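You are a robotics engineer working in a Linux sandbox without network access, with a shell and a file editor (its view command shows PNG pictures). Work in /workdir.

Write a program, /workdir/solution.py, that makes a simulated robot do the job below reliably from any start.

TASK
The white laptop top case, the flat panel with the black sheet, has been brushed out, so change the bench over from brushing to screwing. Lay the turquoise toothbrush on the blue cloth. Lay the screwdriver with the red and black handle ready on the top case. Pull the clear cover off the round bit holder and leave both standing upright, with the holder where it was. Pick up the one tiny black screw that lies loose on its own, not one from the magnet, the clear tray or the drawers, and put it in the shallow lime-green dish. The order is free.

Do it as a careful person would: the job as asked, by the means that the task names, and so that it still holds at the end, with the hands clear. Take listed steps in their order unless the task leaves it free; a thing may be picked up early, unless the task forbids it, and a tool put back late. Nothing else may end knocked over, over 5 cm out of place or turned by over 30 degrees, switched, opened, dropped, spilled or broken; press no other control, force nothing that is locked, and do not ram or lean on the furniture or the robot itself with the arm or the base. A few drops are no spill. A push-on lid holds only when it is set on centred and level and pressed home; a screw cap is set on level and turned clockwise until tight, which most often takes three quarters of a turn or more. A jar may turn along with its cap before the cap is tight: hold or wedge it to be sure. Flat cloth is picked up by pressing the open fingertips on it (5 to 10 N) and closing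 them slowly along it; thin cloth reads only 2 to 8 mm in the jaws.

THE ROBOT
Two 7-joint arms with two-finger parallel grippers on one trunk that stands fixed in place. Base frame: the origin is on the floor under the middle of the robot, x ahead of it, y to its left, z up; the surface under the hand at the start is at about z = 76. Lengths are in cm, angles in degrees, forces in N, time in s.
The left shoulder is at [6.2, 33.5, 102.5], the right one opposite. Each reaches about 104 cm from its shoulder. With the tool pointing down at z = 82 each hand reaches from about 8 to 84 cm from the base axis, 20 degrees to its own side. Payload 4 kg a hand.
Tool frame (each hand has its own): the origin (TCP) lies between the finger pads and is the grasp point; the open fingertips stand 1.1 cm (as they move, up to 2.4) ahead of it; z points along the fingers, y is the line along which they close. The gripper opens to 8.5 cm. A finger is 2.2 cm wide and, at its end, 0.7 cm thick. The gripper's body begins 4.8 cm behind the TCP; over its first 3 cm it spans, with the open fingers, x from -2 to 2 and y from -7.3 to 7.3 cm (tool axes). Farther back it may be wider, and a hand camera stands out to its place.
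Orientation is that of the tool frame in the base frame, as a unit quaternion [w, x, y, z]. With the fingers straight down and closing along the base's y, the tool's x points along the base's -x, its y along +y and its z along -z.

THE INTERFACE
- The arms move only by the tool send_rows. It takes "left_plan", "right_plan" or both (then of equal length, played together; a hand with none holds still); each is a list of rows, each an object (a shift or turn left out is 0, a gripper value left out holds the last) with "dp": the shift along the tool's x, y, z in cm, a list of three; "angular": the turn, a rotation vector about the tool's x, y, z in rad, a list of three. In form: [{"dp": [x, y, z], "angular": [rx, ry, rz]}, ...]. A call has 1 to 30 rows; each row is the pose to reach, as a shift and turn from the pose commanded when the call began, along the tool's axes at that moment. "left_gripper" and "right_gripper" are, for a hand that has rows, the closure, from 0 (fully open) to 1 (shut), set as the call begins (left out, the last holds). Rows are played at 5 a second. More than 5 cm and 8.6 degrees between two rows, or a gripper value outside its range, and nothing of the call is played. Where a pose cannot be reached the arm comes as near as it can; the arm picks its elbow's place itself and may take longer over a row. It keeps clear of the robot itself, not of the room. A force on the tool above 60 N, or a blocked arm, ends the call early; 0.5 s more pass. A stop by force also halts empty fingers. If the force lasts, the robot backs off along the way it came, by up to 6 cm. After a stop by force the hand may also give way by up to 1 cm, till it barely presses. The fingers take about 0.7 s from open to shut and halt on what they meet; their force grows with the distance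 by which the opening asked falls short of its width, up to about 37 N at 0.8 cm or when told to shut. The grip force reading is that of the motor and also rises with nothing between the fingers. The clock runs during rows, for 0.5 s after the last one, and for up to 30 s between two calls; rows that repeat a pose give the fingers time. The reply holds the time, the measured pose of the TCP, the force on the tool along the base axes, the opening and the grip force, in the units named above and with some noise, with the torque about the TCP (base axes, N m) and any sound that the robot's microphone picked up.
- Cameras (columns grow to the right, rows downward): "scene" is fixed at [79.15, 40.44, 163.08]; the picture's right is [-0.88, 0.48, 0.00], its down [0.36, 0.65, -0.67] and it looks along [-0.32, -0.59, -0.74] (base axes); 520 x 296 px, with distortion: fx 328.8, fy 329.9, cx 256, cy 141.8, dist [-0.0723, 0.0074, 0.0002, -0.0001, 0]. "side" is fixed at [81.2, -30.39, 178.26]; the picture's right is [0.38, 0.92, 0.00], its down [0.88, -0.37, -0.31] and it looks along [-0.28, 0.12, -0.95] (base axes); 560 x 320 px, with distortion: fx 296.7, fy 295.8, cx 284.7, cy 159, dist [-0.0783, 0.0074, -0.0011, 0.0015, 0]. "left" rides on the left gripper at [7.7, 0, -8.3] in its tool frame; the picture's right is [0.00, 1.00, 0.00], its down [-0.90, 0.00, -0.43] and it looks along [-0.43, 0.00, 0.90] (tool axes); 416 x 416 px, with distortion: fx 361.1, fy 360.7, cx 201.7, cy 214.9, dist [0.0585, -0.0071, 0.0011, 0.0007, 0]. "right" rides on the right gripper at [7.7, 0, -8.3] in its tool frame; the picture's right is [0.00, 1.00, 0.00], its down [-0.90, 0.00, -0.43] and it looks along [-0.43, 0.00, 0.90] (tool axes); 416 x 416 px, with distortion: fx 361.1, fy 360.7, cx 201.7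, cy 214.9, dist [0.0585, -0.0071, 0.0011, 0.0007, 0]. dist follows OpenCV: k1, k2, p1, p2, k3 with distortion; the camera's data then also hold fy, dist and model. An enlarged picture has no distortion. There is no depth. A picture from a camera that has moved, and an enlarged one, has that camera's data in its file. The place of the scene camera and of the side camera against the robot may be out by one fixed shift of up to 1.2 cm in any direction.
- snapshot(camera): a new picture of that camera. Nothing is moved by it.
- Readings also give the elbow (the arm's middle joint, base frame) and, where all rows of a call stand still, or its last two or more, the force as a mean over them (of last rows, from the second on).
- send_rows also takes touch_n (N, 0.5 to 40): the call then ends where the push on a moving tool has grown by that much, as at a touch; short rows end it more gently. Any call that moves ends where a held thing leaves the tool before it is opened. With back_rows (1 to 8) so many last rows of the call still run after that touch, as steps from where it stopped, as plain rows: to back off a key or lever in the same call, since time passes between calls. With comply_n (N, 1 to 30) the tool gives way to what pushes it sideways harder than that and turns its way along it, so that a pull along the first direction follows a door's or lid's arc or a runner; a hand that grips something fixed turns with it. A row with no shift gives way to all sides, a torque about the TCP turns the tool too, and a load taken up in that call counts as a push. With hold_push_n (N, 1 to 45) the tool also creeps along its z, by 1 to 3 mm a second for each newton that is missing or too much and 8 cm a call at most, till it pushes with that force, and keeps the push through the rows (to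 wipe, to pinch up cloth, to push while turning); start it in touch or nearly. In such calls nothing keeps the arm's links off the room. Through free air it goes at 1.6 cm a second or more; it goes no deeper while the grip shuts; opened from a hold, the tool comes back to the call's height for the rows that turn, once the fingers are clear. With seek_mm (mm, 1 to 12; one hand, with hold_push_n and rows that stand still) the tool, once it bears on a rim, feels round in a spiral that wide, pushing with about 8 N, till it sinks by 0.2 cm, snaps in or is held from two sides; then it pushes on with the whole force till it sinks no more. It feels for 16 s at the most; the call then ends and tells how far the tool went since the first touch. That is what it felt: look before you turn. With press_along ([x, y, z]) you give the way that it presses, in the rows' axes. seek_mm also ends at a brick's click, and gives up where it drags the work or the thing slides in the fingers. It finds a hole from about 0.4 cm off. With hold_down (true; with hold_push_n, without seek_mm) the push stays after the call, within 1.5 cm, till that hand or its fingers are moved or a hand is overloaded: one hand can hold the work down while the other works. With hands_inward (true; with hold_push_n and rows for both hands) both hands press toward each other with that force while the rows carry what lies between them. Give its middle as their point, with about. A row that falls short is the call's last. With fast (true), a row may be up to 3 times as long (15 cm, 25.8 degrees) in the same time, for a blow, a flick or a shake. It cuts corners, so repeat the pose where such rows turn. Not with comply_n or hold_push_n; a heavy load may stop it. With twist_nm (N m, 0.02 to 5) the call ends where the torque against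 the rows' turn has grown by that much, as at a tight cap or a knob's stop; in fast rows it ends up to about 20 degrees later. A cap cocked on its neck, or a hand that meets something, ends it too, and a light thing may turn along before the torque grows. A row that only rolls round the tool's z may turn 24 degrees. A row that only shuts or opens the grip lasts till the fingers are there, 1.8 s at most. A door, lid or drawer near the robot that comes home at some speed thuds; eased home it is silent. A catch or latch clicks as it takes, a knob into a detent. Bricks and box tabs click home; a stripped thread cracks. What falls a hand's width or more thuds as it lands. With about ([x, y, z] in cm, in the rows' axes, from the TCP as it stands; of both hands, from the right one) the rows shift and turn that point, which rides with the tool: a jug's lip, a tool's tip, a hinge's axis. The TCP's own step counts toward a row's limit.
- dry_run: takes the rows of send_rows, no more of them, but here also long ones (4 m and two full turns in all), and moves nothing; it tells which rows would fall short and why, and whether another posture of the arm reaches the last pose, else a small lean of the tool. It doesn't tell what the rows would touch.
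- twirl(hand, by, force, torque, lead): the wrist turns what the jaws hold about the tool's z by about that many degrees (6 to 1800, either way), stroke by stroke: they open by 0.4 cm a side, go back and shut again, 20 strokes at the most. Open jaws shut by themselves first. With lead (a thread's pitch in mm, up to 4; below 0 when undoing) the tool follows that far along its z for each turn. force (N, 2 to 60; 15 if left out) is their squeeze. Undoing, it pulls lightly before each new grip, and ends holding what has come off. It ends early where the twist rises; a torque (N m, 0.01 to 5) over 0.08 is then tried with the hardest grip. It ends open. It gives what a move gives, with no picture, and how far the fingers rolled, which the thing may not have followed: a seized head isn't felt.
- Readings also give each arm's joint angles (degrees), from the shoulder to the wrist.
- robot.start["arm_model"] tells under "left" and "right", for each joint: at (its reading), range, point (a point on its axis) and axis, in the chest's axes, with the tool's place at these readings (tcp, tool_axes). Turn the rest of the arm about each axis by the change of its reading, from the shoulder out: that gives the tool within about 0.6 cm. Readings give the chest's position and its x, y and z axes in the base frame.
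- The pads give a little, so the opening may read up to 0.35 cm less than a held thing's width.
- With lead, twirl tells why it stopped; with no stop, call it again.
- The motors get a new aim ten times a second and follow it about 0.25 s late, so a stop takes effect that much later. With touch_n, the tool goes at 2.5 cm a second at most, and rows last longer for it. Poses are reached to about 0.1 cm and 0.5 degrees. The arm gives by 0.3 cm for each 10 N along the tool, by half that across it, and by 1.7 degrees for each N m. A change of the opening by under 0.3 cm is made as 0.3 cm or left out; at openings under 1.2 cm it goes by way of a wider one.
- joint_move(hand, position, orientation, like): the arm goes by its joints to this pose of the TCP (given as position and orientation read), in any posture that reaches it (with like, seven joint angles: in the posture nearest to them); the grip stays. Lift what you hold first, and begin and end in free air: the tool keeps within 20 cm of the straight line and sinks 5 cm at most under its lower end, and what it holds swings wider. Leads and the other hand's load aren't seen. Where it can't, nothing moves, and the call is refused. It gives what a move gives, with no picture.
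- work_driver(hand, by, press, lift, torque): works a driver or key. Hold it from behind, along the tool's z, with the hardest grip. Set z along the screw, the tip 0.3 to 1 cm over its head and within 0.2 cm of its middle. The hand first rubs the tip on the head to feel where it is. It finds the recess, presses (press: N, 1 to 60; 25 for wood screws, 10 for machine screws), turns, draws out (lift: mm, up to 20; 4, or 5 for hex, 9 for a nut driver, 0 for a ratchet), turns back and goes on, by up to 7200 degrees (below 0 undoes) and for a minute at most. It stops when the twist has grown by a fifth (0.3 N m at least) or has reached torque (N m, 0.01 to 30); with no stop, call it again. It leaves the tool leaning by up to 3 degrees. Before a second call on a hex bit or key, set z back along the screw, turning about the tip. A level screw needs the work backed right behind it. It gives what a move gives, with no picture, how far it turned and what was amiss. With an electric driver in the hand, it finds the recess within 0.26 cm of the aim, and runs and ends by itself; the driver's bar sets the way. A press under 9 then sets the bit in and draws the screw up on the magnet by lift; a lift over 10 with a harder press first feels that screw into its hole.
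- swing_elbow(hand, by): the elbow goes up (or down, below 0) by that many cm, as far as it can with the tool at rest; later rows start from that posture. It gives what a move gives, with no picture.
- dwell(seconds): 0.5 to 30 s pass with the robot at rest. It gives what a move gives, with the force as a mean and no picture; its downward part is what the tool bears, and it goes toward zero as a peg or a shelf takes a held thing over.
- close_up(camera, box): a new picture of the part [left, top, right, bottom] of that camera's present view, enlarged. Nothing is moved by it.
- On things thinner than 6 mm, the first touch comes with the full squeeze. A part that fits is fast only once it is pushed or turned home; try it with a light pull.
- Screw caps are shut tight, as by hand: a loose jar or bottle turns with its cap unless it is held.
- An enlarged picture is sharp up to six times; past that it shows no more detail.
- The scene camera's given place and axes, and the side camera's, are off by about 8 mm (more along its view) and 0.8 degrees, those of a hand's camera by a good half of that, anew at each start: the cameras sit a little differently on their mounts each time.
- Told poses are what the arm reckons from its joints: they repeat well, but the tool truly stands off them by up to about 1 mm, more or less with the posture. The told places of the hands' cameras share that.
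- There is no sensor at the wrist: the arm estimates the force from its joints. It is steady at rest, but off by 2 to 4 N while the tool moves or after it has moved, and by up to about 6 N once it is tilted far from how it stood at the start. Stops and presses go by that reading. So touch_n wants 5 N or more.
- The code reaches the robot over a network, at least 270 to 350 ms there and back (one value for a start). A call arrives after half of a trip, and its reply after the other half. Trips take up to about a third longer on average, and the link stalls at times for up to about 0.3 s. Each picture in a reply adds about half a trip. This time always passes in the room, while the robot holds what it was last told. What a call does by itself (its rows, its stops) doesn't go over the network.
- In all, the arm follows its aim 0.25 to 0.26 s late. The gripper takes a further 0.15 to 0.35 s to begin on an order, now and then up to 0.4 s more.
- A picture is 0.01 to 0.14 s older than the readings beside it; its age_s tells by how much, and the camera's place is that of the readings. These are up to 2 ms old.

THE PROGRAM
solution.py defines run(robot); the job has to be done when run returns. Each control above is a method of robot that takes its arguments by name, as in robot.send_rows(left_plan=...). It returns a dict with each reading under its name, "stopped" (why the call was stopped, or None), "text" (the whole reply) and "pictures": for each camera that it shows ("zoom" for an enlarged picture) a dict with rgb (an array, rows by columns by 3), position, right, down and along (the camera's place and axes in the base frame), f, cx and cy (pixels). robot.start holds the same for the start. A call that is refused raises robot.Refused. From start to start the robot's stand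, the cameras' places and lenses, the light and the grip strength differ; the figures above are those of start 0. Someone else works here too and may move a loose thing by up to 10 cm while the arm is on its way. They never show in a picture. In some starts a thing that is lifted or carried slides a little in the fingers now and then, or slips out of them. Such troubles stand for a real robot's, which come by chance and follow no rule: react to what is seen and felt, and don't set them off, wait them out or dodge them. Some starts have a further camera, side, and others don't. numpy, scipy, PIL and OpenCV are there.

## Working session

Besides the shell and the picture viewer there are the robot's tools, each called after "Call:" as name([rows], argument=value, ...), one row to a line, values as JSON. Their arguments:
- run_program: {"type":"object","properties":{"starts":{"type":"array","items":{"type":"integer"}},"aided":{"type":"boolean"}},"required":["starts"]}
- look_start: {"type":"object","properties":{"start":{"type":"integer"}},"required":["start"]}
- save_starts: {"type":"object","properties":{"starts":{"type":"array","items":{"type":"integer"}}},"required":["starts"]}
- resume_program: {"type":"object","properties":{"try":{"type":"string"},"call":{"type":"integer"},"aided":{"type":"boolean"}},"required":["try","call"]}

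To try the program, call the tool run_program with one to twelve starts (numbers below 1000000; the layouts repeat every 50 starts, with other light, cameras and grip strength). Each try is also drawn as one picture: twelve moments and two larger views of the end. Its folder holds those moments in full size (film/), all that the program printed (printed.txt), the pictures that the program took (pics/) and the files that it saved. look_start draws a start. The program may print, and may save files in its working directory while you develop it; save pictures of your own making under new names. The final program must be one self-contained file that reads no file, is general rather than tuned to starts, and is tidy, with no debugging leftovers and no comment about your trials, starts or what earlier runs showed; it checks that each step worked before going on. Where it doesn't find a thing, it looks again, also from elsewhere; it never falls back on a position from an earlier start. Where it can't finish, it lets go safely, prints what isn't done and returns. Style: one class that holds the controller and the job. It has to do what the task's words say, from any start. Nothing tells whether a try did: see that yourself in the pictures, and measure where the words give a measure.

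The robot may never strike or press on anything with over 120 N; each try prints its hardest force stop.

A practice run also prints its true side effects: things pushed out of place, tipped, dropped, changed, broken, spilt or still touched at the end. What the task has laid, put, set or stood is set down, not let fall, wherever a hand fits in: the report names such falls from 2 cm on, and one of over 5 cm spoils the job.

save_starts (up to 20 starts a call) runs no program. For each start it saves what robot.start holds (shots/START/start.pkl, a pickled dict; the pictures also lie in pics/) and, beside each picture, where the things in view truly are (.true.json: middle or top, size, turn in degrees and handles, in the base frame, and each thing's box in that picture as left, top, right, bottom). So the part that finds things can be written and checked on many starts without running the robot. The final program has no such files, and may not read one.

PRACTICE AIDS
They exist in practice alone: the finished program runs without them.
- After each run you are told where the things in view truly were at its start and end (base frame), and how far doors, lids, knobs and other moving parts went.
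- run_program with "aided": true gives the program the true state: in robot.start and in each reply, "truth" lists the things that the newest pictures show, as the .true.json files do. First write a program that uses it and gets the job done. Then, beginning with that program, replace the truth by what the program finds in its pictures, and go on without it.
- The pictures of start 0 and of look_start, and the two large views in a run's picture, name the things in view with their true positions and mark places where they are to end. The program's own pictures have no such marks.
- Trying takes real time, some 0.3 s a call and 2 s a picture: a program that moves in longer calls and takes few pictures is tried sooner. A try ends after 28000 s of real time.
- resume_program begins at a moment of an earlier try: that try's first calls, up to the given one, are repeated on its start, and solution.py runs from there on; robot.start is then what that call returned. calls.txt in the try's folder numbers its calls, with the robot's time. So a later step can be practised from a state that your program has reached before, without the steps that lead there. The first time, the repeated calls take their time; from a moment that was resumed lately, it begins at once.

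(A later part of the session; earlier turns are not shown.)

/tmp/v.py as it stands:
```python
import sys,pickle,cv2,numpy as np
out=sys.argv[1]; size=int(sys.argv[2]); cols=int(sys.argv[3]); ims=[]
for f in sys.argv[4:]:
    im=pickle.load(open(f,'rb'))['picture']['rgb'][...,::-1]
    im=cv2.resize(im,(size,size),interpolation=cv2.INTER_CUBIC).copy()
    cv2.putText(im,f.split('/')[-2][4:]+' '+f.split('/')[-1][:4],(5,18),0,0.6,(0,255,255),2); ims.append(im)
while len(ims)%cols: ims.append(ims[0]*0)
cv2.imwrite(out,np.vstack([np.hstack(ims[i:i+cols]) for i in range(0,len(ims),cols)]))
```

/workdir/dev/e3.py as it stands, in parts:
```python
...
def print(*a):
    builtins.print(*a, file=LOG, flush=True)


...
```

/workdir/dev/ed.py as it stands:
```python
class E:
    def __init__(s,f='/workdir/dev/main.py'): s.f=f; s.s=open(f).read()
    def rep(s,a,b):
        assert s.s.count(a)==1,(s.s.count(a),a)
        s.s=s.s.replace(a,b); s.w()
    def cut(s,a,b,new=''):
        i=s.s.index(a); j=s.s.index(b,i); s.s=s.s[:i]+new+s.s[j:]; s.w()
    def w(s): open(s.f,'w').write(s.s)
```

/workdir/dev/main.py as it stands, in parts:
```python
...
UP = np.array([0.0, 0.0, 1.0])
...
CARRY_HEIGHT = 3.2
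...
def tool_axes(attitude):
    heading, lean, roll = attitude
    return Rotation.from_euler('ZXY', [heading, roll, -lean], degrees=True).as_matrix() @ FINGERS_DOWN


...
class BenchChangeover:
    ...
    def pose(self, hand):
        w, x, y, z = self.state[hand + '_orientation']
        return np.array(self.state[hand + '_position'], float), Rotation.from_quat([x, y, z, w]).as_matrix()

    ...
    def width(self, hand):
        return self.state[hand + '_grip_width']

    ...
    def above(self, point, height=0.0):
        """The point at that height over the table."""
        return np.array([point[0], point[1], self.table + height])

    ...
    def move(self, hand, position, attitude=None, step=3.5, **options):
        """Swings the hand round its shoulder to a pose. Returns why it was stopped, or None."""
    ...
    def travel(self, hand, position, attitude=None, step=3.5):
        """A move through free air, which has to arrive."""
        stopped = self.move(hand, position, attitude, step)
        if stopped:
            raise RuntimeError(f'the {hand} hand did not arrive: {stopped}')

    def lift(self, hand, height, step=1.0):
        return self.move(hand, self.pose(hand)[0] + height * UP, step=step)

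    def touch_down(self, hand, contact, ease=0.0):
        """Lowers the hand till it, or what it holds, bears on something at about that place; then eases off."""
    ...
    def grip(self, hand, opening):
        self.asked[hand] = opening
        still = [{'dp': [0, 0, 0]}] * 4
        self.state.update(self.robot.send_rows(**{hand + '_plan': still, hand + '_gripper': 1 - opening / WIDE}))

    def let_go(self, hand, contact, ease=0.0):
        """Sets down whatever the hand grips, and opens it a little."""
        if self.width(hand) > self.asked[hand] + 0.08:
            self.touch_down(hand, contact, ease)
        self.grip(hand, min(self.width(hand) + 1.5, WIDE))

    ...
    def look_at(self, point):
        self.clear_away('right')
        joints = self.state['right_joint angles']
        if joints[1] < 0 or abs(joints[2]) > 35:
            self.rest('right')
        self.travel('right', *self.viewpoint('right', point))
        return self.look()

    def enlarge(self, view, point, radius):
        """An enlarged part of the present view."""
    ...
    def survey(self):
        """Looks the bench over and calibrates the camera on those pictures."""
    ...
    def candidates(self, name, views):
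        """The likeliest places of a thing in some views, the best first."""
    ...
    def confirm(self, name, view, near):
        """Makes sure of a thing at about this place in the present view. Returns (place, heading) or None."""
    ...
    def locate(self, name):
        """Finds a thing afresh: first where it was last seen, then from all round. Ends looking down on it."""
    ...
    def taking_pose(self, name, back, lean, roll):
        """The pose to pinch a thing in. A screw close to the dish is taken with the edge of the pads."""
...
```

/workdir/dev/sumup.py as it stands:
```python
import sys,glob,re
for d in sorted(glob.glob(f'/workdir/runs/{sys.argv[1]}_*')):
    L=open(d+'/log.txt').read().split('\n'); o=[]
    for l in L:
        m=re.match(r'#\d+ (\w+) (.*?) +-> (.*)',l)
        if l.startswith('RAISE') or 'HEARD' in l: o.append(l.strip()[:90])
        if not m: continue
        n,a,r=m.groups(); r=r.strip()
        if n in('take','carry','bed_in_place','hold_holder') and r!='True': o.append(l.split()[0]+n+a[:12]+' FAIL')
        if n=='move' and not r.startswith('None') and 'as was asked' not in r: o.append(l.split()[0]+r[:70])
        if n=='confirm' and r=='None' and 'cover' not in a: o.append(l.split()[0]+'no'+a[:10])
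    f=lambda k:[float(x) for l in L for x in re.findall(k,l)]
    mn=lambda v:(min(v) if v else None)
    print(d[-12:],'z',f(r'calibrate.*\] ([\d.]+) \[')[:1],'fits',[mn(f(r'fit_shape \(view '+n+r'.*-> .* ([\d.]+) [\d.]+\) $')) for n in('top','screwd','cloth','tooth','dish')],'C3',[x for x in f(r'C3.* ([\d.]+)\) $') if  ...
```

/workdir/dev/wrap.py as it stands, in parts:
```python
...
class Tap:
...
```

Call:
run_program(starts=[0,1,4], aided=true)

```text
start 0: the program ran to its end; ended at 868 s after 500 calls; force stops 0; side effects: none; picture: runs/016_start0/film.png
truly, at the start (base frame, cm): old toothbrush middle [71.0, -19.3, 77.3], turned 37.0 degrees; microfibre cloth middle [52.3, 13.8, 76.3], its own corners [[43.4, 22.0, 76.3], [44.1, 5.4, 76.3], [60.7, 5.8, 76.3], [60.1, 22.4, 76.3]], 100% lying open; red precision screwdriver middle [62.1, -2.0, 76.8], turned -90.0 degrees; laptop top case middle [83.3, -12.1, 76.8], turned -93.0 degrees; bit holder middle [46.0, -40.0, 78.3], turned -90.0 degrees; green parts dish middle [50.0, -22.0, 76.9], turned -90.0 degrees; clear bit cover middle [46.0, -40.0, 82.9], turned -90.0 degrees; touchpad bracket middle [69.8, 0.2, 76.2], turned -94.0 degrees; antistatic wrap middle [92.2, 13.1, 99.3], its own corners [[87.0, 22.0, 100.5], [83.3, 8.7, 96.1], [97.2, 6.9, 93.3], [100.8, 19.3, 99.5]], 70% lying open; top tower drawer middle [91.5, 16.5, 96.7], slid to 0.0 (shut 0.0, open 9.5); laptop fan middle [64.9, -44.8, 77.2], turned to -0.0 degrees (shut 0.0, open 360.0); vibration motor middle [78.6, 16.4, 76.7], turned -177.0 degrees; screw tray middle [76.3, 21.0, 77.6], turned -109.0 degrees; keyboard ribbon middle [76.8, -13.5, 77.2], its own corners [[71.8, -12.2, 76.5], [71.8, -14.6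, 76.9], [81.8, -14.9, 77.0], [82.0, -12.5, 77.0]], 100% lying open; fourth tower drawer middle [91.5, 16.3, 92.0], slid to 0.0 (shut 0.0, open 9.5); steel fixing tab middle [79.9, 15.0, 76.5], turned -30.0 degrees
truly, at the end (base frame, cm): old toothbrush middle [52.6, 13.8, 77.3], turned 45.0 degrees; microfibre cloth middle [52.3, 13.8, 76.3], its own corners [[43.4, 22.0, 76.3], [44.1, 5.4, 76.3], [60.7, 5.8, 76.3], [60.1, 22.4, 76.3]], 100% lying open; red precision screwdriver middle [83.8, -4.9, 77.5], turned -68.0 degrees; laptop top case middle [83.3, -12.1, 76.8], turned -93.0 degrees; bit holder middle [46.1, -40.1, 78.3], turned -90.0 degrees; green parts dish middle [50.0, -22.0, 76.9], turned -90.0 degrees; clear bit cover middle [38.5, -35.3, 80.1], turned -91.0 degrees; laptop fan middle [64.9, -44.8, 77.2], turned to -0.0 degrees (shut 0.0, open 360.0); hard drive middle [70.4, -48.2, 77.8], turned -78.0 degrees; opened laptop middle [66.7, -54.3, 76.9], turned -100.0 degrees; laptop lid middle [78.9, -56.5, 86.6], turned to 108.5 degrees (shut 0.0, open 130.0)
truly, parts that move: top tower drawer slides from 0 (shut) to 95 (open) mm: 0 at the start, 0 to 0 on the way, 0 at the end; laptop fan turns from 0 (shut) to 360 (open) degrees: -0 at the start, -0 to -0 on the way, -0 at the end; fourth tower drawer slides from 0 (shut) to 95 (open) mm: 0 at the start, 0 to 0 on the way, 0 at the end; laptop lid turns from 0 (shut) to 130 (open) degrees: 108.5 at the start, 108.5 to 108.5 on the way, 108.5 at the end; spray button slides from 0 (shut) to 2 (open) mm: -0 at the start, -0 to -0 on the way, -0 at the end; regulator power button slides from 0 (shut) to 2 (open) mm: -0 at the start, -0 to -0 on the way, -0 at the end; tape roll turns from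 0 (shut) to 360 (open) degrees: -0 at the start, -0 to -0 on the way, -0 at the end; multimeter dial turns from 0 (shut) to 120 (open) degrees: -0 at the start, -0 to -0 on the way, -0 at the end
case 0
{'dish': array([ 4.95, -4.26,  0.  ]), 'top case': array([ 1.46, -6.23,  0.  ]), 'cloth': array([-5.34,  3.48,  0.  ])}
The bench is changed over.

start 1: the program ran to its end; ended at 815 s after 485 calls; force stops 0; side effects: none; picture: runs/016_start1/film.png
truly, at the start (base frame, cm): old toothbrush middle [76.0, -29.3, 77.3], turned 37.0 degrees; microfibre cloth middle [57.3, 3.8, 76.3], its own corners [[48.4, 12.0, 76.3], [49.1, -4.6, 76.3], [65.7, -4.2, 76.3], [65.1, 12.4, 76.3]], 100% lying open; red precision screwdriver middle [67.1, -12.0, 76.8], turned -90.0 degrees; laptop top case middle [88.3, -22.1, 76.8], turned -93.0 degrees; bit holder middle [51.0, -50.0, 78.3], turned -90.0 degrees; green parts dish middle [55.0, -32.0, 76.9], turned -90.0 degrees; clear bit cover middle [51.0, -50.0, 82.9], turned -90.0 degrees; laptop fan middle [69.9, -54.8, 77.2], turned to -0.0 degrees (shut 0.0, open 360.0)
truly, at the end (base frame, cm): old toothbrush middle [57.2, 3.8, 77.3], turned 45.0 degrees; microfibre cloth middle [57.3, 3.8, 76.3], its own corners [[48.4, 12.0, 76.3], [49.1, -4.6, 76.3], [65.7, -4.2, 76.3], [65.1, 12.4, 76.3]], 100% lying open; red precision screwdriver middle [88.6, -14.9, 77.5], turned -68.0 degrees; laptop top case middle [88.3, -22.1, 76.8], turned -93.0 degrees; bit holder middle [51.0, -50.0, 78.3], turned -90.0 degrees; green parts dish middle [55.1, -31.2, 76.9], turned -90.0 degrees; clear bit cover middle [43.7, -45.3, 80.1], turned -90.0 degrees; laptop fan middle [69.9, -54.8, 77.2],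 turned to -0.0 degrees (shut 0.0, open 360.0); opened laptop middle [71.7, -64.3, 76.9], turned -100.0 degrees; hard drive middle [75.4, -58.2, 77.8], turned -78.0 degrees
truly, parts that move: laptop fan turns from 0 (shut) to 360 (open) degrees: -0 at the start, -0 to -0 on the way, -0 at the end; laptop lid turns from 0 (shut) to 130 (open) degrees: 108.5 at the start, 108.5 to 108.5 on the way, 108.5 at the end; top tower drawer slides from 0 (shut) to 95 (open) mm: 0 at the start, 0 to 0 on the way, 0 at the end; fourth tower drawer slides from 0 (shut) to 95 (open) mm: 0 at the start, 0 to 0 on the way, 0 at the end; spray button slides from 0 (shut) to 2 (open) mm: -0 at the start, -0 to -0 on the way, -0 at the end; tape roll turns from 0 (shut) to 360 (open) degrees: -0 at the start, -0 to -0 on the way, -0 at the end; second tower drawer slides from 0 (shut) to 95 (open) mm: 56 at the start, 56 to 56 on the way, 56 at the end
case 1
{'dish': array([-5.26, -0.89,  0.  ]), 'top case': array([-4.87, -5.81,  0.  ]), 'cloth': array([-0.02,  6.52,  0.  ])}
The bench is changed over.

start 4: the program ran to its end; ended at 1039 s after 618 calls; force stops 0; side effects: bracket screw was let fall 2 cm into its place; picture: runs/016_start4/film.png
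truly, at the start (base frame, cm): old toothbrush middle [81.0, -24.3, 77.3], turned 37.0 degrees; microfibre cloth middle [62.3, 8.8, 76.3], its own corners [[53.4, 17.0, 76.3], [54.1, 0.4, 76.3], [70.7, 0.8, 76.3], [70.1, 17.4, 76.3]], 100% lying open; red precision screwdriver middle [72.1, -7.0, 76.8], turned -90.0 degrees; laptop top case middle [93.3, -17.1, 76.8], turned -93.0 degrees; bit holder middle [56.0, -45.0, 78.3], turned -90.0 degrees; green parts dish middle [60.0, -27.0, 76.9], turned -90.0 degrees; clear bit cover middle [56.0, -45.0, 82.9], turned -90.0 degrees; touchpad bracket middle [79.8, -4.8, 76.2], turned -94.0 degrees
truly, at the end (base frame, cm): old toothbrush middle [62.6, 8.8, 77.3], turned 46.0 degrees; microfibre cloth middle [62.3, 8.7, 76.3], its own corners [[53.4, 17.0, 76.3], [54.0, 0.4, 76.3], [70.7, 0.8, 76.3], [70.0, 17.4, 76.3]], 100% lying open; red precision screwdriver middle [93.4, -10.2, 77.5], turned -68.0 degrees; laptop top case middle [93.3, -17.1, 76.8], turned -93.0 degrees; bit holder middle [56.0, -45.0, 78.3], turned -90.0 degrees; green parts dish middle [60.0, -27.0, 76.9], turned -90.0 degrees; clear bit cover middle [48.2, -41.1, 80.1], turned -90.0 degrees; laptop fan middle [74.9, -49.8, 77.2], turned to -0.0 degrees (shut 0.0, open 360.0)
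truly, parts that move: laptop fan turns from 0 (shut) to 360 (open) degrees: -0 at the start, -0 to -0 on the way, -0 at the end; top tower drawer slides from 0 (shut) to 95 (open) mm: 0 at the start, 0 to 0 on the way, 0 at the end; fourth tower drawer slides from 0 (shut) to 95 (open) mm: 0 at the start, 0 to 0 on the way, 0 at the end; spray button slides from 0 (shut) to 2 (open) mm: -0 at the start, -0 to -0 on the way, -0 at the end; laptop lid turns from 0 (shut) to 130 (open) degrees: 108.5 at the start, 108.5 to 108.5 on the way, 108.5 at the end; tape roll turns from 0 (shut) to 360 (open) degrees: -0 at the start, -0 to -0 on the way, -0 at the end; regulator power button slides from 0 (shut) to 2 (open) mm: -0 at the start, -0 to -0 on the way, -0 at the end; second tower drawer slides from 0 (shut) to 95 (open) mm: 56 at the start, 56 to 56 on the way, 56 at the end
case 2
{'dish': array([-9.34, -1.88,  0.  ]), 'top case': array([ 1.04, -4.96,  0.  ]), 'cloth': array([-4.44,  0.83,  0.  ])}
Not done: put the screw in the dish (the screw was not found).
```

```bash
cd /workdir && python3 dev/sumup.py 015
```

```text
(no output)
```

```bash
cd /workdir && python3 dev/sumup.py 016 | sed -E 's/#[0-9]+no\(screw vie //g' | cut -c1-900; grep -hE "bed_in_place|fit_shape .* (0.60|6) \(" runs/016_*/log.txt | sed -E 's/ +/ /g; s/fit_shape \(view //' | cut -c1-110 | head -20; grep -E "^#[0-9]+ (locate \(screw|take \(screw |transfer \(screw |confirm \(screw )" runs/016_start4/log.txt | grep -v "confirm.*-> None" | cut -c1-120; grep -hE "C3" runs/016_start*/log.txt | grep -E "2.80\)" | sed -E 's/.* ([0-9.]+)\) $/\1/' | tr '\n' ' '
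```

```text
s/016_start0 z [75.96] fits [0.25, 0.61, 0.61, 0.0, 0.35] C3 [0.93, 0.93, 0.93, 0.92] sp [(0.62,0.48),(0.61,0.51),(0.34,1.33)] #102take(screwdriver FAIL #130bed_in_place(top case) FAIL #192no(toothbrus #192take(toothbrush  FAIL #219bed_in_place(cloth) FAIL #248stopped in row 1 (right hand): the held thing left the tool; the comma #248carry(toothbrush  FAIL #311take(screw 0.00  FAIL #352bed_in_place(dish) FAIL #406hold_holder([ 41.96 -42 FAIL HEARD pop
s/016_start1 z [75.86] fits [0.3, 0.0, 0.88, 0.75, 0.88] C3 [0.9, 0.91, 0.93, 0.92] sp [(0.66,0.49),(0.64,0.55),(0.43,0.48)] #106no(screwdriv #106take(screwdriver FAIL #133bed_in_place(top case) FAIL #196take(toothbrush  FAIL #221stopped in row 5 (right hand): the held thing left the tool; the comma #221carry(toothbrush  FAIL #245stopped in row 7 (right hand): the held thing left the tool; the comma #245carry(toothbrush  FAIL #303take(screw 0.00  FAIL #337bed_in_place(dish) FAIL #391hold_holder([ 48.45 -54 FAIL HEARD pop
s/016_start4 z [76.09] fits [0.0, 0.0, 0.8, 0.47, 1.0] C3 [0.97, 0.94, 0.96, 0.95] sp [(0.59,0.48),(0.59,0.49),(0.30,1.05)] #102no(screwdriv #102take(screwdriver FAIL #129bed_in_place(top case) FAIL #190no(toothbrus #190take(toothbrush  FAIL #217bed_in_place(cloth) FAIL #246stopped in row 8 (right hand): the held thing left the tool; the comma #246carry(toothbrush  FAIL RAISE locate RuntimeError('the screw was not found') RAISE deliver RuntimeError('the screw was not found') #368hold_holder([ 51.53 -42 FAIL HEARD pop RAISE locate RuntimeError('the screw was not found') RAISE deliver RuntimeError('the screw was not found') RAISE locate RuntimeError('the screw was not found') RAISE deliver RuntimeError('the screw was not found')
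#130 top case [ 84.76 -18.32 76.76] 0.60 (-3)) -> ([ 83.69 -19.39 76.76] 0 0.25 0.09) 
#130 top case [ 84.76 -18.32 76.76] 6 (-3)) -> ([ 83.34 -11.57 76.76] -3 0.69 0.22) 
#130 bed_in_place (top case) -> False 
#162 top case [ 83.38 -12.04 76.76] 0.60 (-3)) -> ([ 83.38 -12.04 76.76] -3 0.85 0.25) 
#162 top case [ 83.38 -12.04 76.76] 6 (-3)) -> ([ 83.38 -12.04 76.76] -3 0.85 0.25) 
#162 bed_in_place (top case) -> True 
#219 cloth [47.19 17.24 76.36] 0.60 (0)) -> ([48.05 16.39 76.36] -4 0.61 0.65) 
#219 cloth [47.19 17.24 76.36] 6 (0)) -> ([52.08 13.82 76.36] 0 0.91 0.51) 
#219 bed_in_place (cloth) -> False 
#271 cloth [52.5 13.75 76.36] 0.60 (0)) -> ([52.63 13.87 76.36] 0 0.88 0.60) 
#271 cloth [52.5 13.75 76.36] 6 (0)) -> ([52.63 13.87 76.36] 0 0.88 0.60) 
#271 bed_in_place (cloth) -> True 
#352 dish [ 55.15 -26.24 77.56] 0.60 (0)) -> ([ 53.99 -25.08 77.56] 0 0.35 0.53) 
#352 dish [ 55.15 -26.24 77.56] 6 (0)) -> ([ 50.79 -21.78 77.56] 0 0.98 0.24) 
#352 bed_in_place (dish) -> False 
#382 dish [ 50.19 -22.04 77.56] 0.60 (0)) -> ([ 50.38 -22.04 77.56] 0 0.99 0.63) 
#382 dish [ 50.19 -22.04 77.56] 6 (0)) -> ([ 50.38 -22.04 77.56] 0 0.99 0.63) 
#382 bed_in_place (dish) -> True 
#133 top case [ 83.47 -27.78 76.66] 0.60 (-3)) -> ([ 84.54 -27.24 76.66] -7 0.30 0.22) 
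#133 top case [ 83.47 -27.78 76.66] 6 (-3)) -> ([ 88.27 -21.38 76.66] -2 0.81 0.26) 
#27 locate (screwdriver)  -> [71.93 -7.18 77.09] 
#71 confirm (screw view [ 77.94 -38.15  76.54])  -> ([ 77.91 -38.18  76.54] None) 
#71 locate (screw)  -> [ 77.91 -38.18  76.54] 
#76 confirm (screw view [ 77.91 -38.18  76.54])  -> ([ 77.98 -38.16  76.54] None) 
#81 take (screw 0.00 0 0)  -> True 
#98 locate (screwdriver)  -> [62.96 -7.24 77.09] 
#116 locate (screwdriver)  -> [62.96 -7.24 77.09] 
#147 locate (screwdriver)  -> [62.84 -7.26 77.09] 
#175 locate (screwdriver)  -> [ 93.46 -10.22  77.09] 
#436 locate (screwdriver)  -> [ 93.4  -10.22  77.09] 
#532 locate (screwdriver)  -> [ 93.41 -10.22  77.09] 
0.93 0.93 0.23 0.93 0.92 0.76 0.73 0.16 0.17 0.17 0.32 0.15 0.18 0.16 0.31 0.90 0.91 0.29 0.93 0.92 0.77 0.65 0.15 0.16 0.15 0.42 0.15 0.15 0.14 0.43 0.97 0.94 0.19 0.96 0.95 0.77 0.63 0.12 0.12 0.15 0.46 0.15 0.15 0.15 0.44 0.15 0.13 0.15 0.44 
```

```bash
cd /workdir/dev && cat > x3.py <<'EOF'


class X(BenchChangeover):
    def rel(self):
        t = [t for t in self.state['truth'] if t['name'] == 'old toothbrush']
        if not t: return None
        p, R = self.pose('right')
        return '%.2f %s' % (self.width('right'), np.round((np.array(t[0]['middle']) - p) @ tool_axes((self.attitude('right')[0], 0, 0)), 1))

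    def run(self):
        self.survey()
        self.locate('top case'); self.locate('cloth')
        name = 'toothbrush'
        home = self.locate(name) + [-7, 3, 0]
        for back, lean, ease, shut in ((2.2, 20, .3, 0), (3.7, 20, .3, 0), (3.7, 20, 0, 0), (3.7, 5, 0.1, 0), (2.2, 5, .1, 0), (1.0, 20, .3, 0), (2.2, 20, .6, 0), (3.7, 20, .3, 1.1), (1.0, 5, .1, 0), (2.2, 20, 0, 0)):
            self.locate(name)
            self.grip('right', 3.6)
            contact, attitude = self.taking_pose(name, back, lean, 0)
            self.travel('right', contact + 4.5 * UP, attitude)
            self.touch_down('right', contact, ease)
            o = ['dz %.2f' % (self.pose('right')[0][2] - contact[2]), self.rel()]
            self.grip('right', shut); o.append(self.rel())
            self.lift('right', CARRY_HEIGHT); o.append(self.rel())
            self.places[name] = (home, 80)
            c, a = self.taking_pose(name, back, lean, 0)
            for d in ([-12, 25, 0], [0, 0, 0]):
                if self.width('right') > shut + .1:
                    self.move('right', c + d + CARRY_HEIGHT * UP, a, step=2); o.append(self.rel())
            ok = self.width('right') > shut + .1
            print(back, lean, ease, shut, 'ok' if ok else 'SLIP', *o)
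            if ok: self.let_go('right', c, 0.3)
            self.places[name] = (self.pose('right')[0], None)


def run(robot):
    X(Tap(robot)).run()
EOF
cat main.py wrap.py x3.py > ../solution.py; head -c 600 ../shots/1/pics/000_scene.true.json; cd ../runs; python3 /tmp/v.py /tmp/a.png 700 2 $(ls 016_start4/v2[789]* | head -30 | while read f; do n=$(basename $f | cut -c2-4); grep -qE "^#$n candidates \(screw " 016_start4/log.txt && echo $f; done | head -2)
```

```text
{"time_s": 0.0, "things": [{"name": "old toothbrush", "centre": [76.0, -29.3, 77.3], "size": [16.4, 1.6, 1.5], "yaw": 37.0, "tilt": 4, "foot_top_z": [76.0, 78.5], "box": [162, 188, 193, 224]}, {"name": "microfibre cloth", "centre": [57.3, 3.8, 76.3], "corners": [[65.7, -4.2, 76.3], [65.1, 12.4, 76.3], [48.4, 12.0, 76.3], [49.1, -4.6, 76.3]], "top_z": 76.5, "own_corners": [[48.4, 12.0, 76.3], [49.1, -4.6, 76.3], [65.7, -4.2, 76.3], [65.1, 12.4, 76.3]], "lies_open": 1.0, "box": [259, 221, 355, 303]}, {"name": "red precision screwdriver", "centre": [67.1, -12.0, 76.8], "size": [1.5, 1.5, 15.6], "
```

View /tmp/a.png

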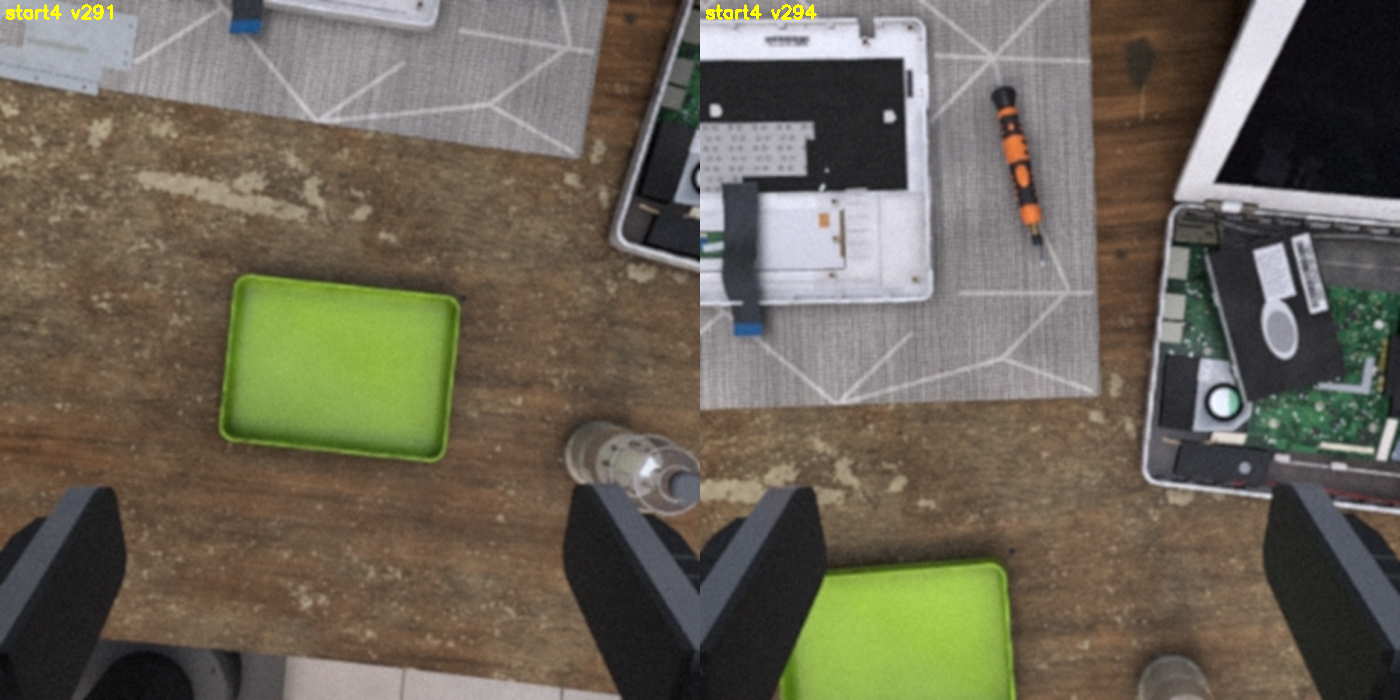

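Call:
run_program(starts=[1,32], aided=true)

```text
start 1: the program crashed; ended at 77 s after 36 calls; force stops 0; side effects: none; picture: runs/017_start1/film.png
truly, at the start (base frame, cm): old toothbrush middle [76.0, -29.3, 77.3], turned 37.0 degrees; microfibre cloth middle [57.3, 3.8, 76.3], its own corners [[48.4, 12.0, 76.3], [49.1, -4.6, 76.3], [65.7, -4.2, 76.3], [65.1, 12.4, 76.3]], 100% lying open; red precision screwdriver middle [67.1, -12.0, 76.8], turned -90.0 degrees; laptop top case middle [88.3, -22.1, 76.8], turned -93.0 degrees; bit holder middle [51.0, -50.0, 78.3], turned -90.0 degrees; green parts dish middle [55.0, -32.0, 76.9], turned -90.0 degrees; clear bit cover middle [51.0, -50.0, 82.9], turned -90.0 degrees; laptop fan middle [69.9, -54.8, 77.2], turned to -0.0 degrees (shut 0.0, open 360.0)
truly, at the end (base frame, cm): old toothbrush middle [76.0, -29.3, 77.3], turned 37.0 degrees; microfibre cloth middle [57.3, 3.8, 76.3], its own corners [[48.4, 12.0, 76.3], [49.1, -4.6, 76.3], [65.7, -4.2, 76.3], [65.1, 12.4, 76.3]], 100% lying open; red precision screwdriver middle [67.1, -12.0, 76.8], turned -90.0 degrees; laptop top case middle [88.3, -22.1, 76.8], turned -93.0 degrees; bit holder middle [51.0, -50.0, 78.3], turned -90.0 degrees; green parts dish middle [55.0, -32.0, 76.9], turned -90.0 degrees; keyboard ribbon middle [81.8, -23.5, 77.2], its own corners [[76.8, -22.2, 76.5], [76.8, -24.6, 76.9], [86.8, -24.9, 77.0], [87.0, -22.5, 77.0]], 100% lying open; woven work mat middle [87.3, -25.0, 76.1], turned -92.0 degrees; orange precision screwdriver middle [85.9, -42.6, 76.8], turned 99.0 degrees; touchpad bracket middle [74.8, -9.8, 76.2], turned -94.0 degrees; laptop fan middle [69.9, -54.8, 77.2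], turned to -0.0 degrees (shut 0.0, open 360.0); hard drive middle [75.4, -58.2, 77.8], turned -78.0 degrees; card reader middle [85.7, -56.8, 76.7], turned -100.0 degrees; clear bit cover middle [51.0, -50.0, 82.9], turned -90.0 degrees; red test probe middle [103.9, -26.6, 76.5], turned 164.0 degrees; speaker magnet middle [104.9, -37.3, 77.3], turned -108.0 degrees
truly, parts that move: laptop fan turns from 0 (shut) to 360 (open) degrees: -0 at the start, -0 to -0 on the way, -0 at the end; top tower drawer slides from 0 (shut) to 95 (open) mm: 0 at the start, 0 to 0 on the way, 0 at the end; fourth tower drawer slides from 0 (shut) to 95 (open) mm: 0 at the start, 0 to 0 on the way, 0 at the end; spray button slides from 0 (shut) to 2 (open) mm: -0 at the start, -0 to -0 on the way, -0 at the end
Traceback (most recent call last):
  File "solution.py", line 856, in run
    X(Tap(robot)).run()
    ~~~~~~~~~~~~~~~~~^^
  File "solution.py", line 841, in run
    o = ['dz %.2f' % (self.pose('right')[0][2] - contact[2]), self.rel()]
                                                              ~~~~~~~~^^
  File "solution.py", line 828, in rel
    return '%.2f %s' % (self.width('right'), np.round((np.array(t[0]['middle']) - p) @ tool_axes((self.attitude('right')[0], 0, 0)), 1))
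                                                                ~~~~^^^^^^^^^^
KeyError: 'middle'

start 32: the program crashed; ended at 78 s after 36 calls; force stops 0; side effects: none; picture: runs/017_start32/film.png
truly, at the start (base frame, cm): old toothbrush middle [76.0, -24.3, 77.3], turned 37.0 degrees; microfibre cloth middle [57.3, 8.8, 76.3], its own corners [[48.4, 17.0, 76.3], [49.1, 0.4, 76.3], [65.7, 0.8, 76.3], [65.1, 17.4, 76.3]], 100% lying open; red precision screwdriver middle [67.1, -7.0, 76.8], turned -90.0 degrees; laptop top case middle [88.3, -17.1, 76.8], turned -93.0 degrees; bit holder middle [51.0, -45.0, 78.3], turned -90.0 degrees; green parts dish middle [55.0, -27.0, 76.9], turned -90.0 degrees; clear bit cover middle [51.0, -45.0, 82.9], turned -90.0 degrees
truly, at the end (base frame, cm): old toothbrush middle [76.0, -24.3, 77.3], turned 37.0 degrees; microfibre cloth middle [57.3, 8.8, 76.3], its own corners [[48.4, 17.0, 76.3], [49.1, 0.4, 76.3], [65.7, 0.8, 76.3], [65.1, 17.4, 76.3]], 100% lying open; red precision screwdriver middle [67.1, -7.0, 76.8], turned -90.0 degrees; laptop top case middle [88.3, -17.1, 76.8], turned -93.0 degrees; bit holder middle [51.0, -45.0, 78.3], turned -90.0 degrees; green parts dish middle [55.0, -27.0, 76.9], turned -90.0 degrees; keyboard ribbon middle [81.8, -18.5, 77.2], its own corners [[76.8, -17.2, 76.5], [76.8, -19.6, 76.9], [86.8, -19.9, 77.0], [87.0, -17.5, 77.0]], 100% lying open; woven work mat middle [87.3, -19.9, 76.1], turned -92.0 degrees; orange precision screwdriver middle [85.9, -37.6, 76.8], turned 99.0 degrees; touchpad bracket middle [74.8, -4.8, 76.2], turned -94.0 degrees; laptop fan middle [69.9, -49.8, 77.2], turned to -0.0 degrees (shut 0.0, open 360.0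); hard drive middle [75.4, -53.2, 77.8], turned -78.0 degrees; card reader middle [85.7, -51.8, 76.7], turned -100.0 degrees; clear bit cover middle [51.0, -45.0, 82.9], turned -90.0 degrees; red test probe middle [103.9, -21.6, 76.5], turned 164.0 degrees; speaker magnet middle [104.9, -32.3, 77.3], turned -108.0 degrees
truly, parts that move: laptop fan turns from 0 (shut) to 360 (open) degrees: -0 at the start, -0 to -0 on the way, -0 at the end; laptop lid turns from 0 (shut) to 130 (open) degrees: 108.5 at the start, 108.5 to 108.5 on the way, 108.5 at the end; spray button slides from 0 (shut) to 2 (open) mm: -0 at the start, -0 to -0 on the way, -0 at the end; top tower drawer slides from 0 (shut) to 95 (open) mm: 0 at the start, 0 to 0 on the way, 0 at the end; regulator power button slides from 0 (shut) to 2 (open) mm: -0 at the start, -0 to -0 on the way, -0 at the end; fourth tower drawer slides from 0 (shut) to 95 (open) mm: 0 at the start, 0 to 0 on the way, 0 at the end
Traceback (most recent call last):
  File "solution.py", line 856, in run
    X(Tap(robot)).run()
    ~~~~~~~~~~~~~~~~~^^
  File "solution.py", line 841, in run
    o = ['dz %.2f' % (self.pose('right')[0][2] - contact[2]), self.rel()]
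                                                              ~~~~~~~~^^
  File "solution.py", line 828, in rel
    return '%.2f %s' % (self.width('right'), np.round((np.array(t[0]['middle']) - p) @ tool_axes((self.attitude('right')[0], 0, 0)), 1))
                                                                ~~~~^^^^^^^^^^
KeyError: 'middle'
```

```bash
cd /workdir/dev && cat > /tmp/e.py <<'EOF'
import sys; sys.path.insert(0,'/workdir/dev')
from ed import E
e=E()
e.rep("""        view = self.look_at(point)
        return next(filter(None, (self.confirm(name, view, near) for near in self.candidates(name, [view]))), None)
""","""        view = self.look_at(point)
        views = [view, self.enlarge(view, self.above(point), 10)] if name == 'screw' else [view]
        return next(filter(None, (self.confirm(name, view, near) for near in self.candidates(name, views))), None)
""")
EOF
python3 /tmp/e.py
sed -i "s/t\[0\]\['middle'\]/t[0]['centre']/; s/return '%.2f %s' % (self.width('right'), /return 'w%.2f t%s %s' % (self.width('right'), t[0].get('tilt'), /" x3.py; cat main.py wrap.py x3.py > ../solution.py
```

```text
(no output)
```

Call:
run_program(starts=[1,32], aided=true)

```text
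start 1: the program ran to its end; ended at 505 s after 230 calls; force stops 0; side effects: none; picture: runs/018_start1/film.png
truly, at the start (base frame, cm): old toothbrush middle [76.0, -29.3, 77.3], turned 37.0 degrees; microfibre cloth middle [57.3, 3.8, 76.3], its own corners [[48.4, 12.0, 76.3], [49.1, -4.6, 76.3], [65.7, -4.2, 76.3], [65.1, 12.4, 76.3]], 100% lying open; red precision screwdriver middle [67.1, -12.0, 76.8], turned -90.0 degrees; laptop top case middle [88.3, -22.1, 76.8], turned -93.0 degrees; bit holder middle [51.0, -50.0, 78.3], turned -90.0 degrees; green parts dish middle [55.0, -32.0, 76.9], turned -90.0 degrees; clear bit cover middle [51.0, -50.0, 82.9], turned -90.0 degrees; laptop fan middle [69.9, -54.8, 77.2], turned to -0.0 degrees (shut 0.0, open 360.0)
truly, at the end (base frame, cm): old toothbrush middle [68.9, -26.2, 76.8], turned 80.0 degrees; microfibre cloth middle [57.3, 3.8, 76.3], its own corners [[48.4, 12.0, 76.3], [49.1, -4.6, 76.3], [65.7, -4.2, 76.3], [65.1, 12.4, 76.3]], 100% lying open; red precision screwdriver middle [67.1, -12.0, 76.8], turned -90.0 degrees; laptop top case middle [88.3, -22.1, 76.8], turned -93.0 degrees; bit holder middle [51.0, -50.0, 78.3], turned -90.0 degrees; green parts dish middle [55.0, -32.0, 76.9], turned -90.0 degrees; keyboard ribbon middle [81.8, -23.4, 77.0], its own corners [[76.7, -22.0, 76.7], [76.6, -24.4, 76.7], [86.8, -24.9, 77.0], [87.0, -22.5, 77.0]], 100% lying open; woven work mat middle [87.3, -25.0, 76.1], turned -92.0 degrees; touchpad bracket middle [74.8, -9.8, 76.2], turned -94.0 degrees; orange precision screwdriver middle [85.9, -42.6, 76.8], turned 99.0 degrees; laptop fan middle [69.9, -54.8, 77.2], turned to -0.0 degrees (shut 0.0, open 360.0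); clear bit cover middle [51.0, -50.0, 82.9], turned -90.0 degrees; hard drive middle [75.4, -58.2, 77.8], turned -78.0 degrees; card reader middle [85.7, -56.8, 76.7], turned -100.0 degrees; opened laptop middle [71.7, -64.3, 76.9], turned -100.0 degrees; red test probe middle [103.9, -26.6, 76.5], turned 164.0 degrees
truly, parts that move: laptop fan turns from 0 (shut) to 360 (open) degrees: -0 at the start, -0 to -0 on the way, -0 at the end; top tower drawer slides from 0 (shut) to 95 (open) mm: 0 at the start, 0 to 0 on the way, 0 at the end; fourth tower drawer slides from 0 (shut) to 95 (open) mm: 0 at the start, 0 to 0 on the way, 0 at the end; spray button slides from 0 (shut) to 2 (open) mm: -0 at the start, -0 to -0 on the way, -0 at the end
2.2 20 0.3 0 ok dz 0.54 w3.65 t4 [ 2.2 -0.1  1.7] w1.44 t4 [ 2.3 -0.2  1.7] w1.44 t4 [ 2.3 -0.1  1.7] w1.44 t4 [ 2.3 -0.2  1.8] w1.37 t3 [ 1.9 -0.1  1.8]
3.7 20 0.3 0 ok dz 0.32 w3.60 t0 [ 4.1 -0.1  2. ] w1.61 t0 [ 4.2 -0.1  2.1] w1.61 t0 [ 4.2 -0.1  2.1] w1.61 t0 [ 4.1 -0.1  2.2] w1.61 t0 [ 4.2 -0.1  2.2]
3.7 20 0 0 ok dz 0.09 w3.65 t0 [ 4.  -0.1  1.8] w1.56 t0 [ 4.  -0.1  1.9] w1.56 t0 [ 4.  -0.1  1.9] w1.56 t1 [ 3.8 -0.1  2. ] w1.56 t1 [ 3.8 -0.1  2. ]
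3.7 5 0.1 0 ok dz 0.20 w3.65 t0 [ 4.1 -0.2  1.7] w1.63 t0 [ 4.1 -0.1  1.8] w1.63 t0 [ 4.1 -0.1  1.8] w1.63 t1 [ 4.1 -0.1  1.9] w1.63 t1 [ 3.9 -0.1  1.9]
2.2 5 0.1 0 ok dz 0.19 w3.60 t0 [ 2.5 -0.1  1.7] w1.49 t0 [ 2.5 -0.1  1.7] w1.49 t0 [ 2.4 -0.   1.8] w1.49 t0 [ 2.4 -0.1  1.8] w1.49 t0 [ 2.4 -0.1  1.8]
1.0 20 0.3 0 ok dz 0.36 w3.55 t0 [ 1.3 -0.1  2. ] w1.32 t0 [ 1.3 -0.2  2. ] w1.32 t0 [ 1.3 -0.1  2.1] w1.32 t1 [ 1.2 -0.1  2.1] w1.27 t0 [ 1.1 -0.1  2.1]
2.2 20 0.6 0 ok dz 0.67 w3.65 t0 [ 2.4 -0.1  2.3] w1.39 t1 [ 2.4 -0.1  2.4] w1.39 t1 [ 2.4 -0.1  2.4] w1.39 t1 [ 2.2 -0.1  2.4] w1.39 t1 [ 2.2 -0.1  2.5]
3.7 20 0.3 1.1 ok dz 0.44 w3.55 t0 [ 4.1 -0.   2.1] w1.61 t0 [ 4.1 -0.   2. ] w1.61 t0 [ 4.1 -0.1  2.1] w1.61 t0 [ 4.1 -0.1  2.1] w1.61 t1 [ 4.2 -0.1  2.1]
1.0 5 0.1 0 ok dz 0.18 w3.55 t0 [ 1.4 -0.1  1.7] w1.37 t0 [ 1.4 -0.1  1.8] w1.37 t0 [ 1.4 -0.1  1.8] w1.37 t0 [ 1.3 -0.1  1.8] w1.37 t0 [ 1.4 -0.1  1.8]
2.2 20 0 0 ok dz 0.07 w3.65 t0 [ 2.6 -0.   1.7] w1.44 t0 [ 2.6 -0.1  1.9] w1.44 t0 [ 2.6 -0.1  1.9] w1.44 t1 [ 2.4 -0.1  2. ] w1.44 t0 [ 2.6 -0.1  1.9]

start 32: the program ran to its end; ended at 514 s after 223 calls; force stops 0; side effects: none; picture: runs/018_start32/film.png
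truly, at the start (base frame, cm): old toothbrush middle [76.0, -24.3, 77.3], turned 37.0 degrees; microfibre cloth middle [57.3, 8.8, 76.3], its own corners [[48.4, 17.0, 76.3], [49.1, 0.4, 76.3], [65.7, 0.8, 76.3], [65.1, 17.4, 76.3]], 100% lying open; red precision screwdriver middle [67.1, -7.0, 76.8], turned -90.0 degrees; laptop top case middle [88.3, -17.1, 76.8], turned -93.0 degrees; bit holder middle [51.0, -45.0, 78.3], turned -90.0 degrees; green parts dish middle [55.0, -27.0, 76.9], turned -90.0 degrees; clear bit cover middle [51.0, -45.0, 82.9], turned -90.0 degrees
truly, at the end (base frame, cm): old toothbrush middle [68.9, -21.3, 76.8], turned 81.0 degrees; microfibre cloth middle [57.3, 8.8, 76.3], its own corners [[48.4, 17.0, 76.3], [49.1, 0.4, 76.3], [65.7, 0.8, 76.3], [65.1, 17.4, 76.3]], 100% lying open; red precision screwdriver middle [67.1, -7.0, 76.8], turned -90.0 degrees; laptop top case middle [88.3, -17.1, 76.8], turned -93.0 degrees; bit holder middle [51.0, -45.0, 78.3], turned -90.0 degrees; green parts dish middle [55.0, -27.0, 76.9], turned -90.0 degrees; keyboard ribbon middle [81.8, -18.4, 77.0], its own corners [[76.7, -17.0, 76.7], [76.6, -19.4, 76.7], [86.8, -19.9, 77.0], [87.0, -17.5, 77.0]], 100% lying open; woven work mat middle [87.3, -19.9, 76.1], turned -92.0 degrees; touchpad bracket middle [74.8, -4.8, 76.2], turned -94.0 degrees; orange precision screwdriver middle [85.9, -37.6, 76.8], turned 99.0 degrees; laptop fan middle [69.9, -49.8, 77.2], turned to -0.0 degrees (shut 0.0, open 360.0); clear bit cover middle [51.0, -45.0, 82.9], turned -90.0 degrees; hard drive middle [75.4, -53.2, 77.8], turned -78.0 degrees; card reader middle [85.7, -51.8, 76.7], turned -100.0 degrees; opened laptop middle [71.7, -59.3, 76.9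], turned -100.0 degrees; red test probe middle [103.9, -21.6, 76.5], turned 164.0 degrees
truly, parts that move: laptop fan turns from 0 (shut) to 360 (open) degrees: -0 at the start, -0 to -0 on the way, -0 at the end; laptop lid turns from 0 (shut) to 130 (open) degrees: 108.5 at the start, 108.5 to 108.5 on the way, 108.5 at the end; spray button slides from 0 (shut) to 2 (open) mm: -0 at the start, -0 to -0 on the way, -0 at the end; top tower drawer slides from 0 (shut) to 95 (open) mm: 0 at the start, 0 to 0 on the way, 0 at the end; regulator power button slides from 0 (shut) to 2 (open) mm: -0 at the start, -0 to -0 on the way, -0 at the end; fourth tower drawer slides from 0 (shut) to 95 (open) mm: 0 at the start, 0 to 0 on the way, 0 at the end
2.2 20 0.3 0 ok dz 0.35 w3.67 t4 [ 2.6 -0.2  1.7] w1.48 t4 [ 2.6 -0.1  1.7] w1.48 t4 [ 2.6 -0.1  1.6] w1.48 t4 [ 2.6 -0.   1.7] w1.44 t4 [ 2.6 -0.1  1.7]
3.7 20 0.3 0 SLIP dz 0.21 w3.64 t0 [ 0.5 -3.4  2. ] w0.00 t0 [ 0.5 -3.5  2. ] w0.00 t0 [ 0.5 -3.4  5.3]
3.7 20 0 0 ok dz -0.10 w3.60 t0 [ 4.3 -0.   1.7] w1.58 t0 [ 4.3 -0.   1.8] w1.58 t0 [4.3 0.  1.9] w1.58 t0 [4.3 0.  1.9] w1.58 t0 [ 4.3 -0.   1.9]
3.7 5 0.1 0 ok dz -0.11 w3.64 t0 [4.5 0.1 1.6] w1.66 t0 [4.4 0.1 1.7] w1.66 t0 [4.4 0.1 1.7] w1.66 t0 [4.4 0.1 1.8] w1.66 t0 [4.4 0.1 1.7]
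2.2 5 0.1 0 ok dz -0.04 w3.64 t0 [ 2.8 -0.   1.7] w1.51 t0 [ 2.8 -0.   1.7] w1.51 t0 [ 2.8 -0.   1.7] w1.51 t0 [ 2.8 -0.1  1.8] w1.51 t0 [ 2.8 -0.1  1.7]
1.0 20 0.3 0 ok dz 0.24 w3.60 t0 [ 1.7 -0.1  2.1] w1.37 t0 [ 1.7 -0.1  2. ] w1.37 t0 [ 1.7 -0.1  2.1] w1.37 t0 [ 1.7 -0.1  2.1] w1.37 t0 [ 1.8 -0.   2.1]
2.2 20 0.6 0 ok dz 0.52 w3.60 t0 [ 2.9 -0.   2.4] w1.44 t0 [ 2.9 -0.1  2.3] w1.44 t0 [ 2.9 -0.   2.4] w1.44 t0 [ 2.9 -0.   2.4] w1.44 t0 [2.8 0.  2.4]
3.7 20 0.3 1.1 ok dz 0.24 w3.64 t0 [4.4 0.1 2.1] w1.58 t0 [4.4 0.1 2. ] w1.58 t0 [ 4.4 -0.   2. ] w1.58 t0 [4.3 0.  2.1] w1.58 t0 [4.4 0.  2. ]
1.0 5 0.1 0 ok dz 0.00 w3.60 t0 [1.7 0.1 1.7] w1.40 t0 [1.6 0.1 1.7] w1.40 t0 [1.6 0.  1.7] w1.40 t0 [1.6 0.  1.7] w1.40 t0 [ 1.7 -0.   1.7]
2.2 20 0 0 ok dz -0.12 w3.64 t0 [2.8 0.1 1.7] w1.44 t0 [ 2.8 -0.   1.9] w1.44 t0 [ 2.8 -0.   1.9] w1.44 t0 [ 2.8 -0.   1.9] w1.44 t0 [ 2.8 -0.1  1.9]
```

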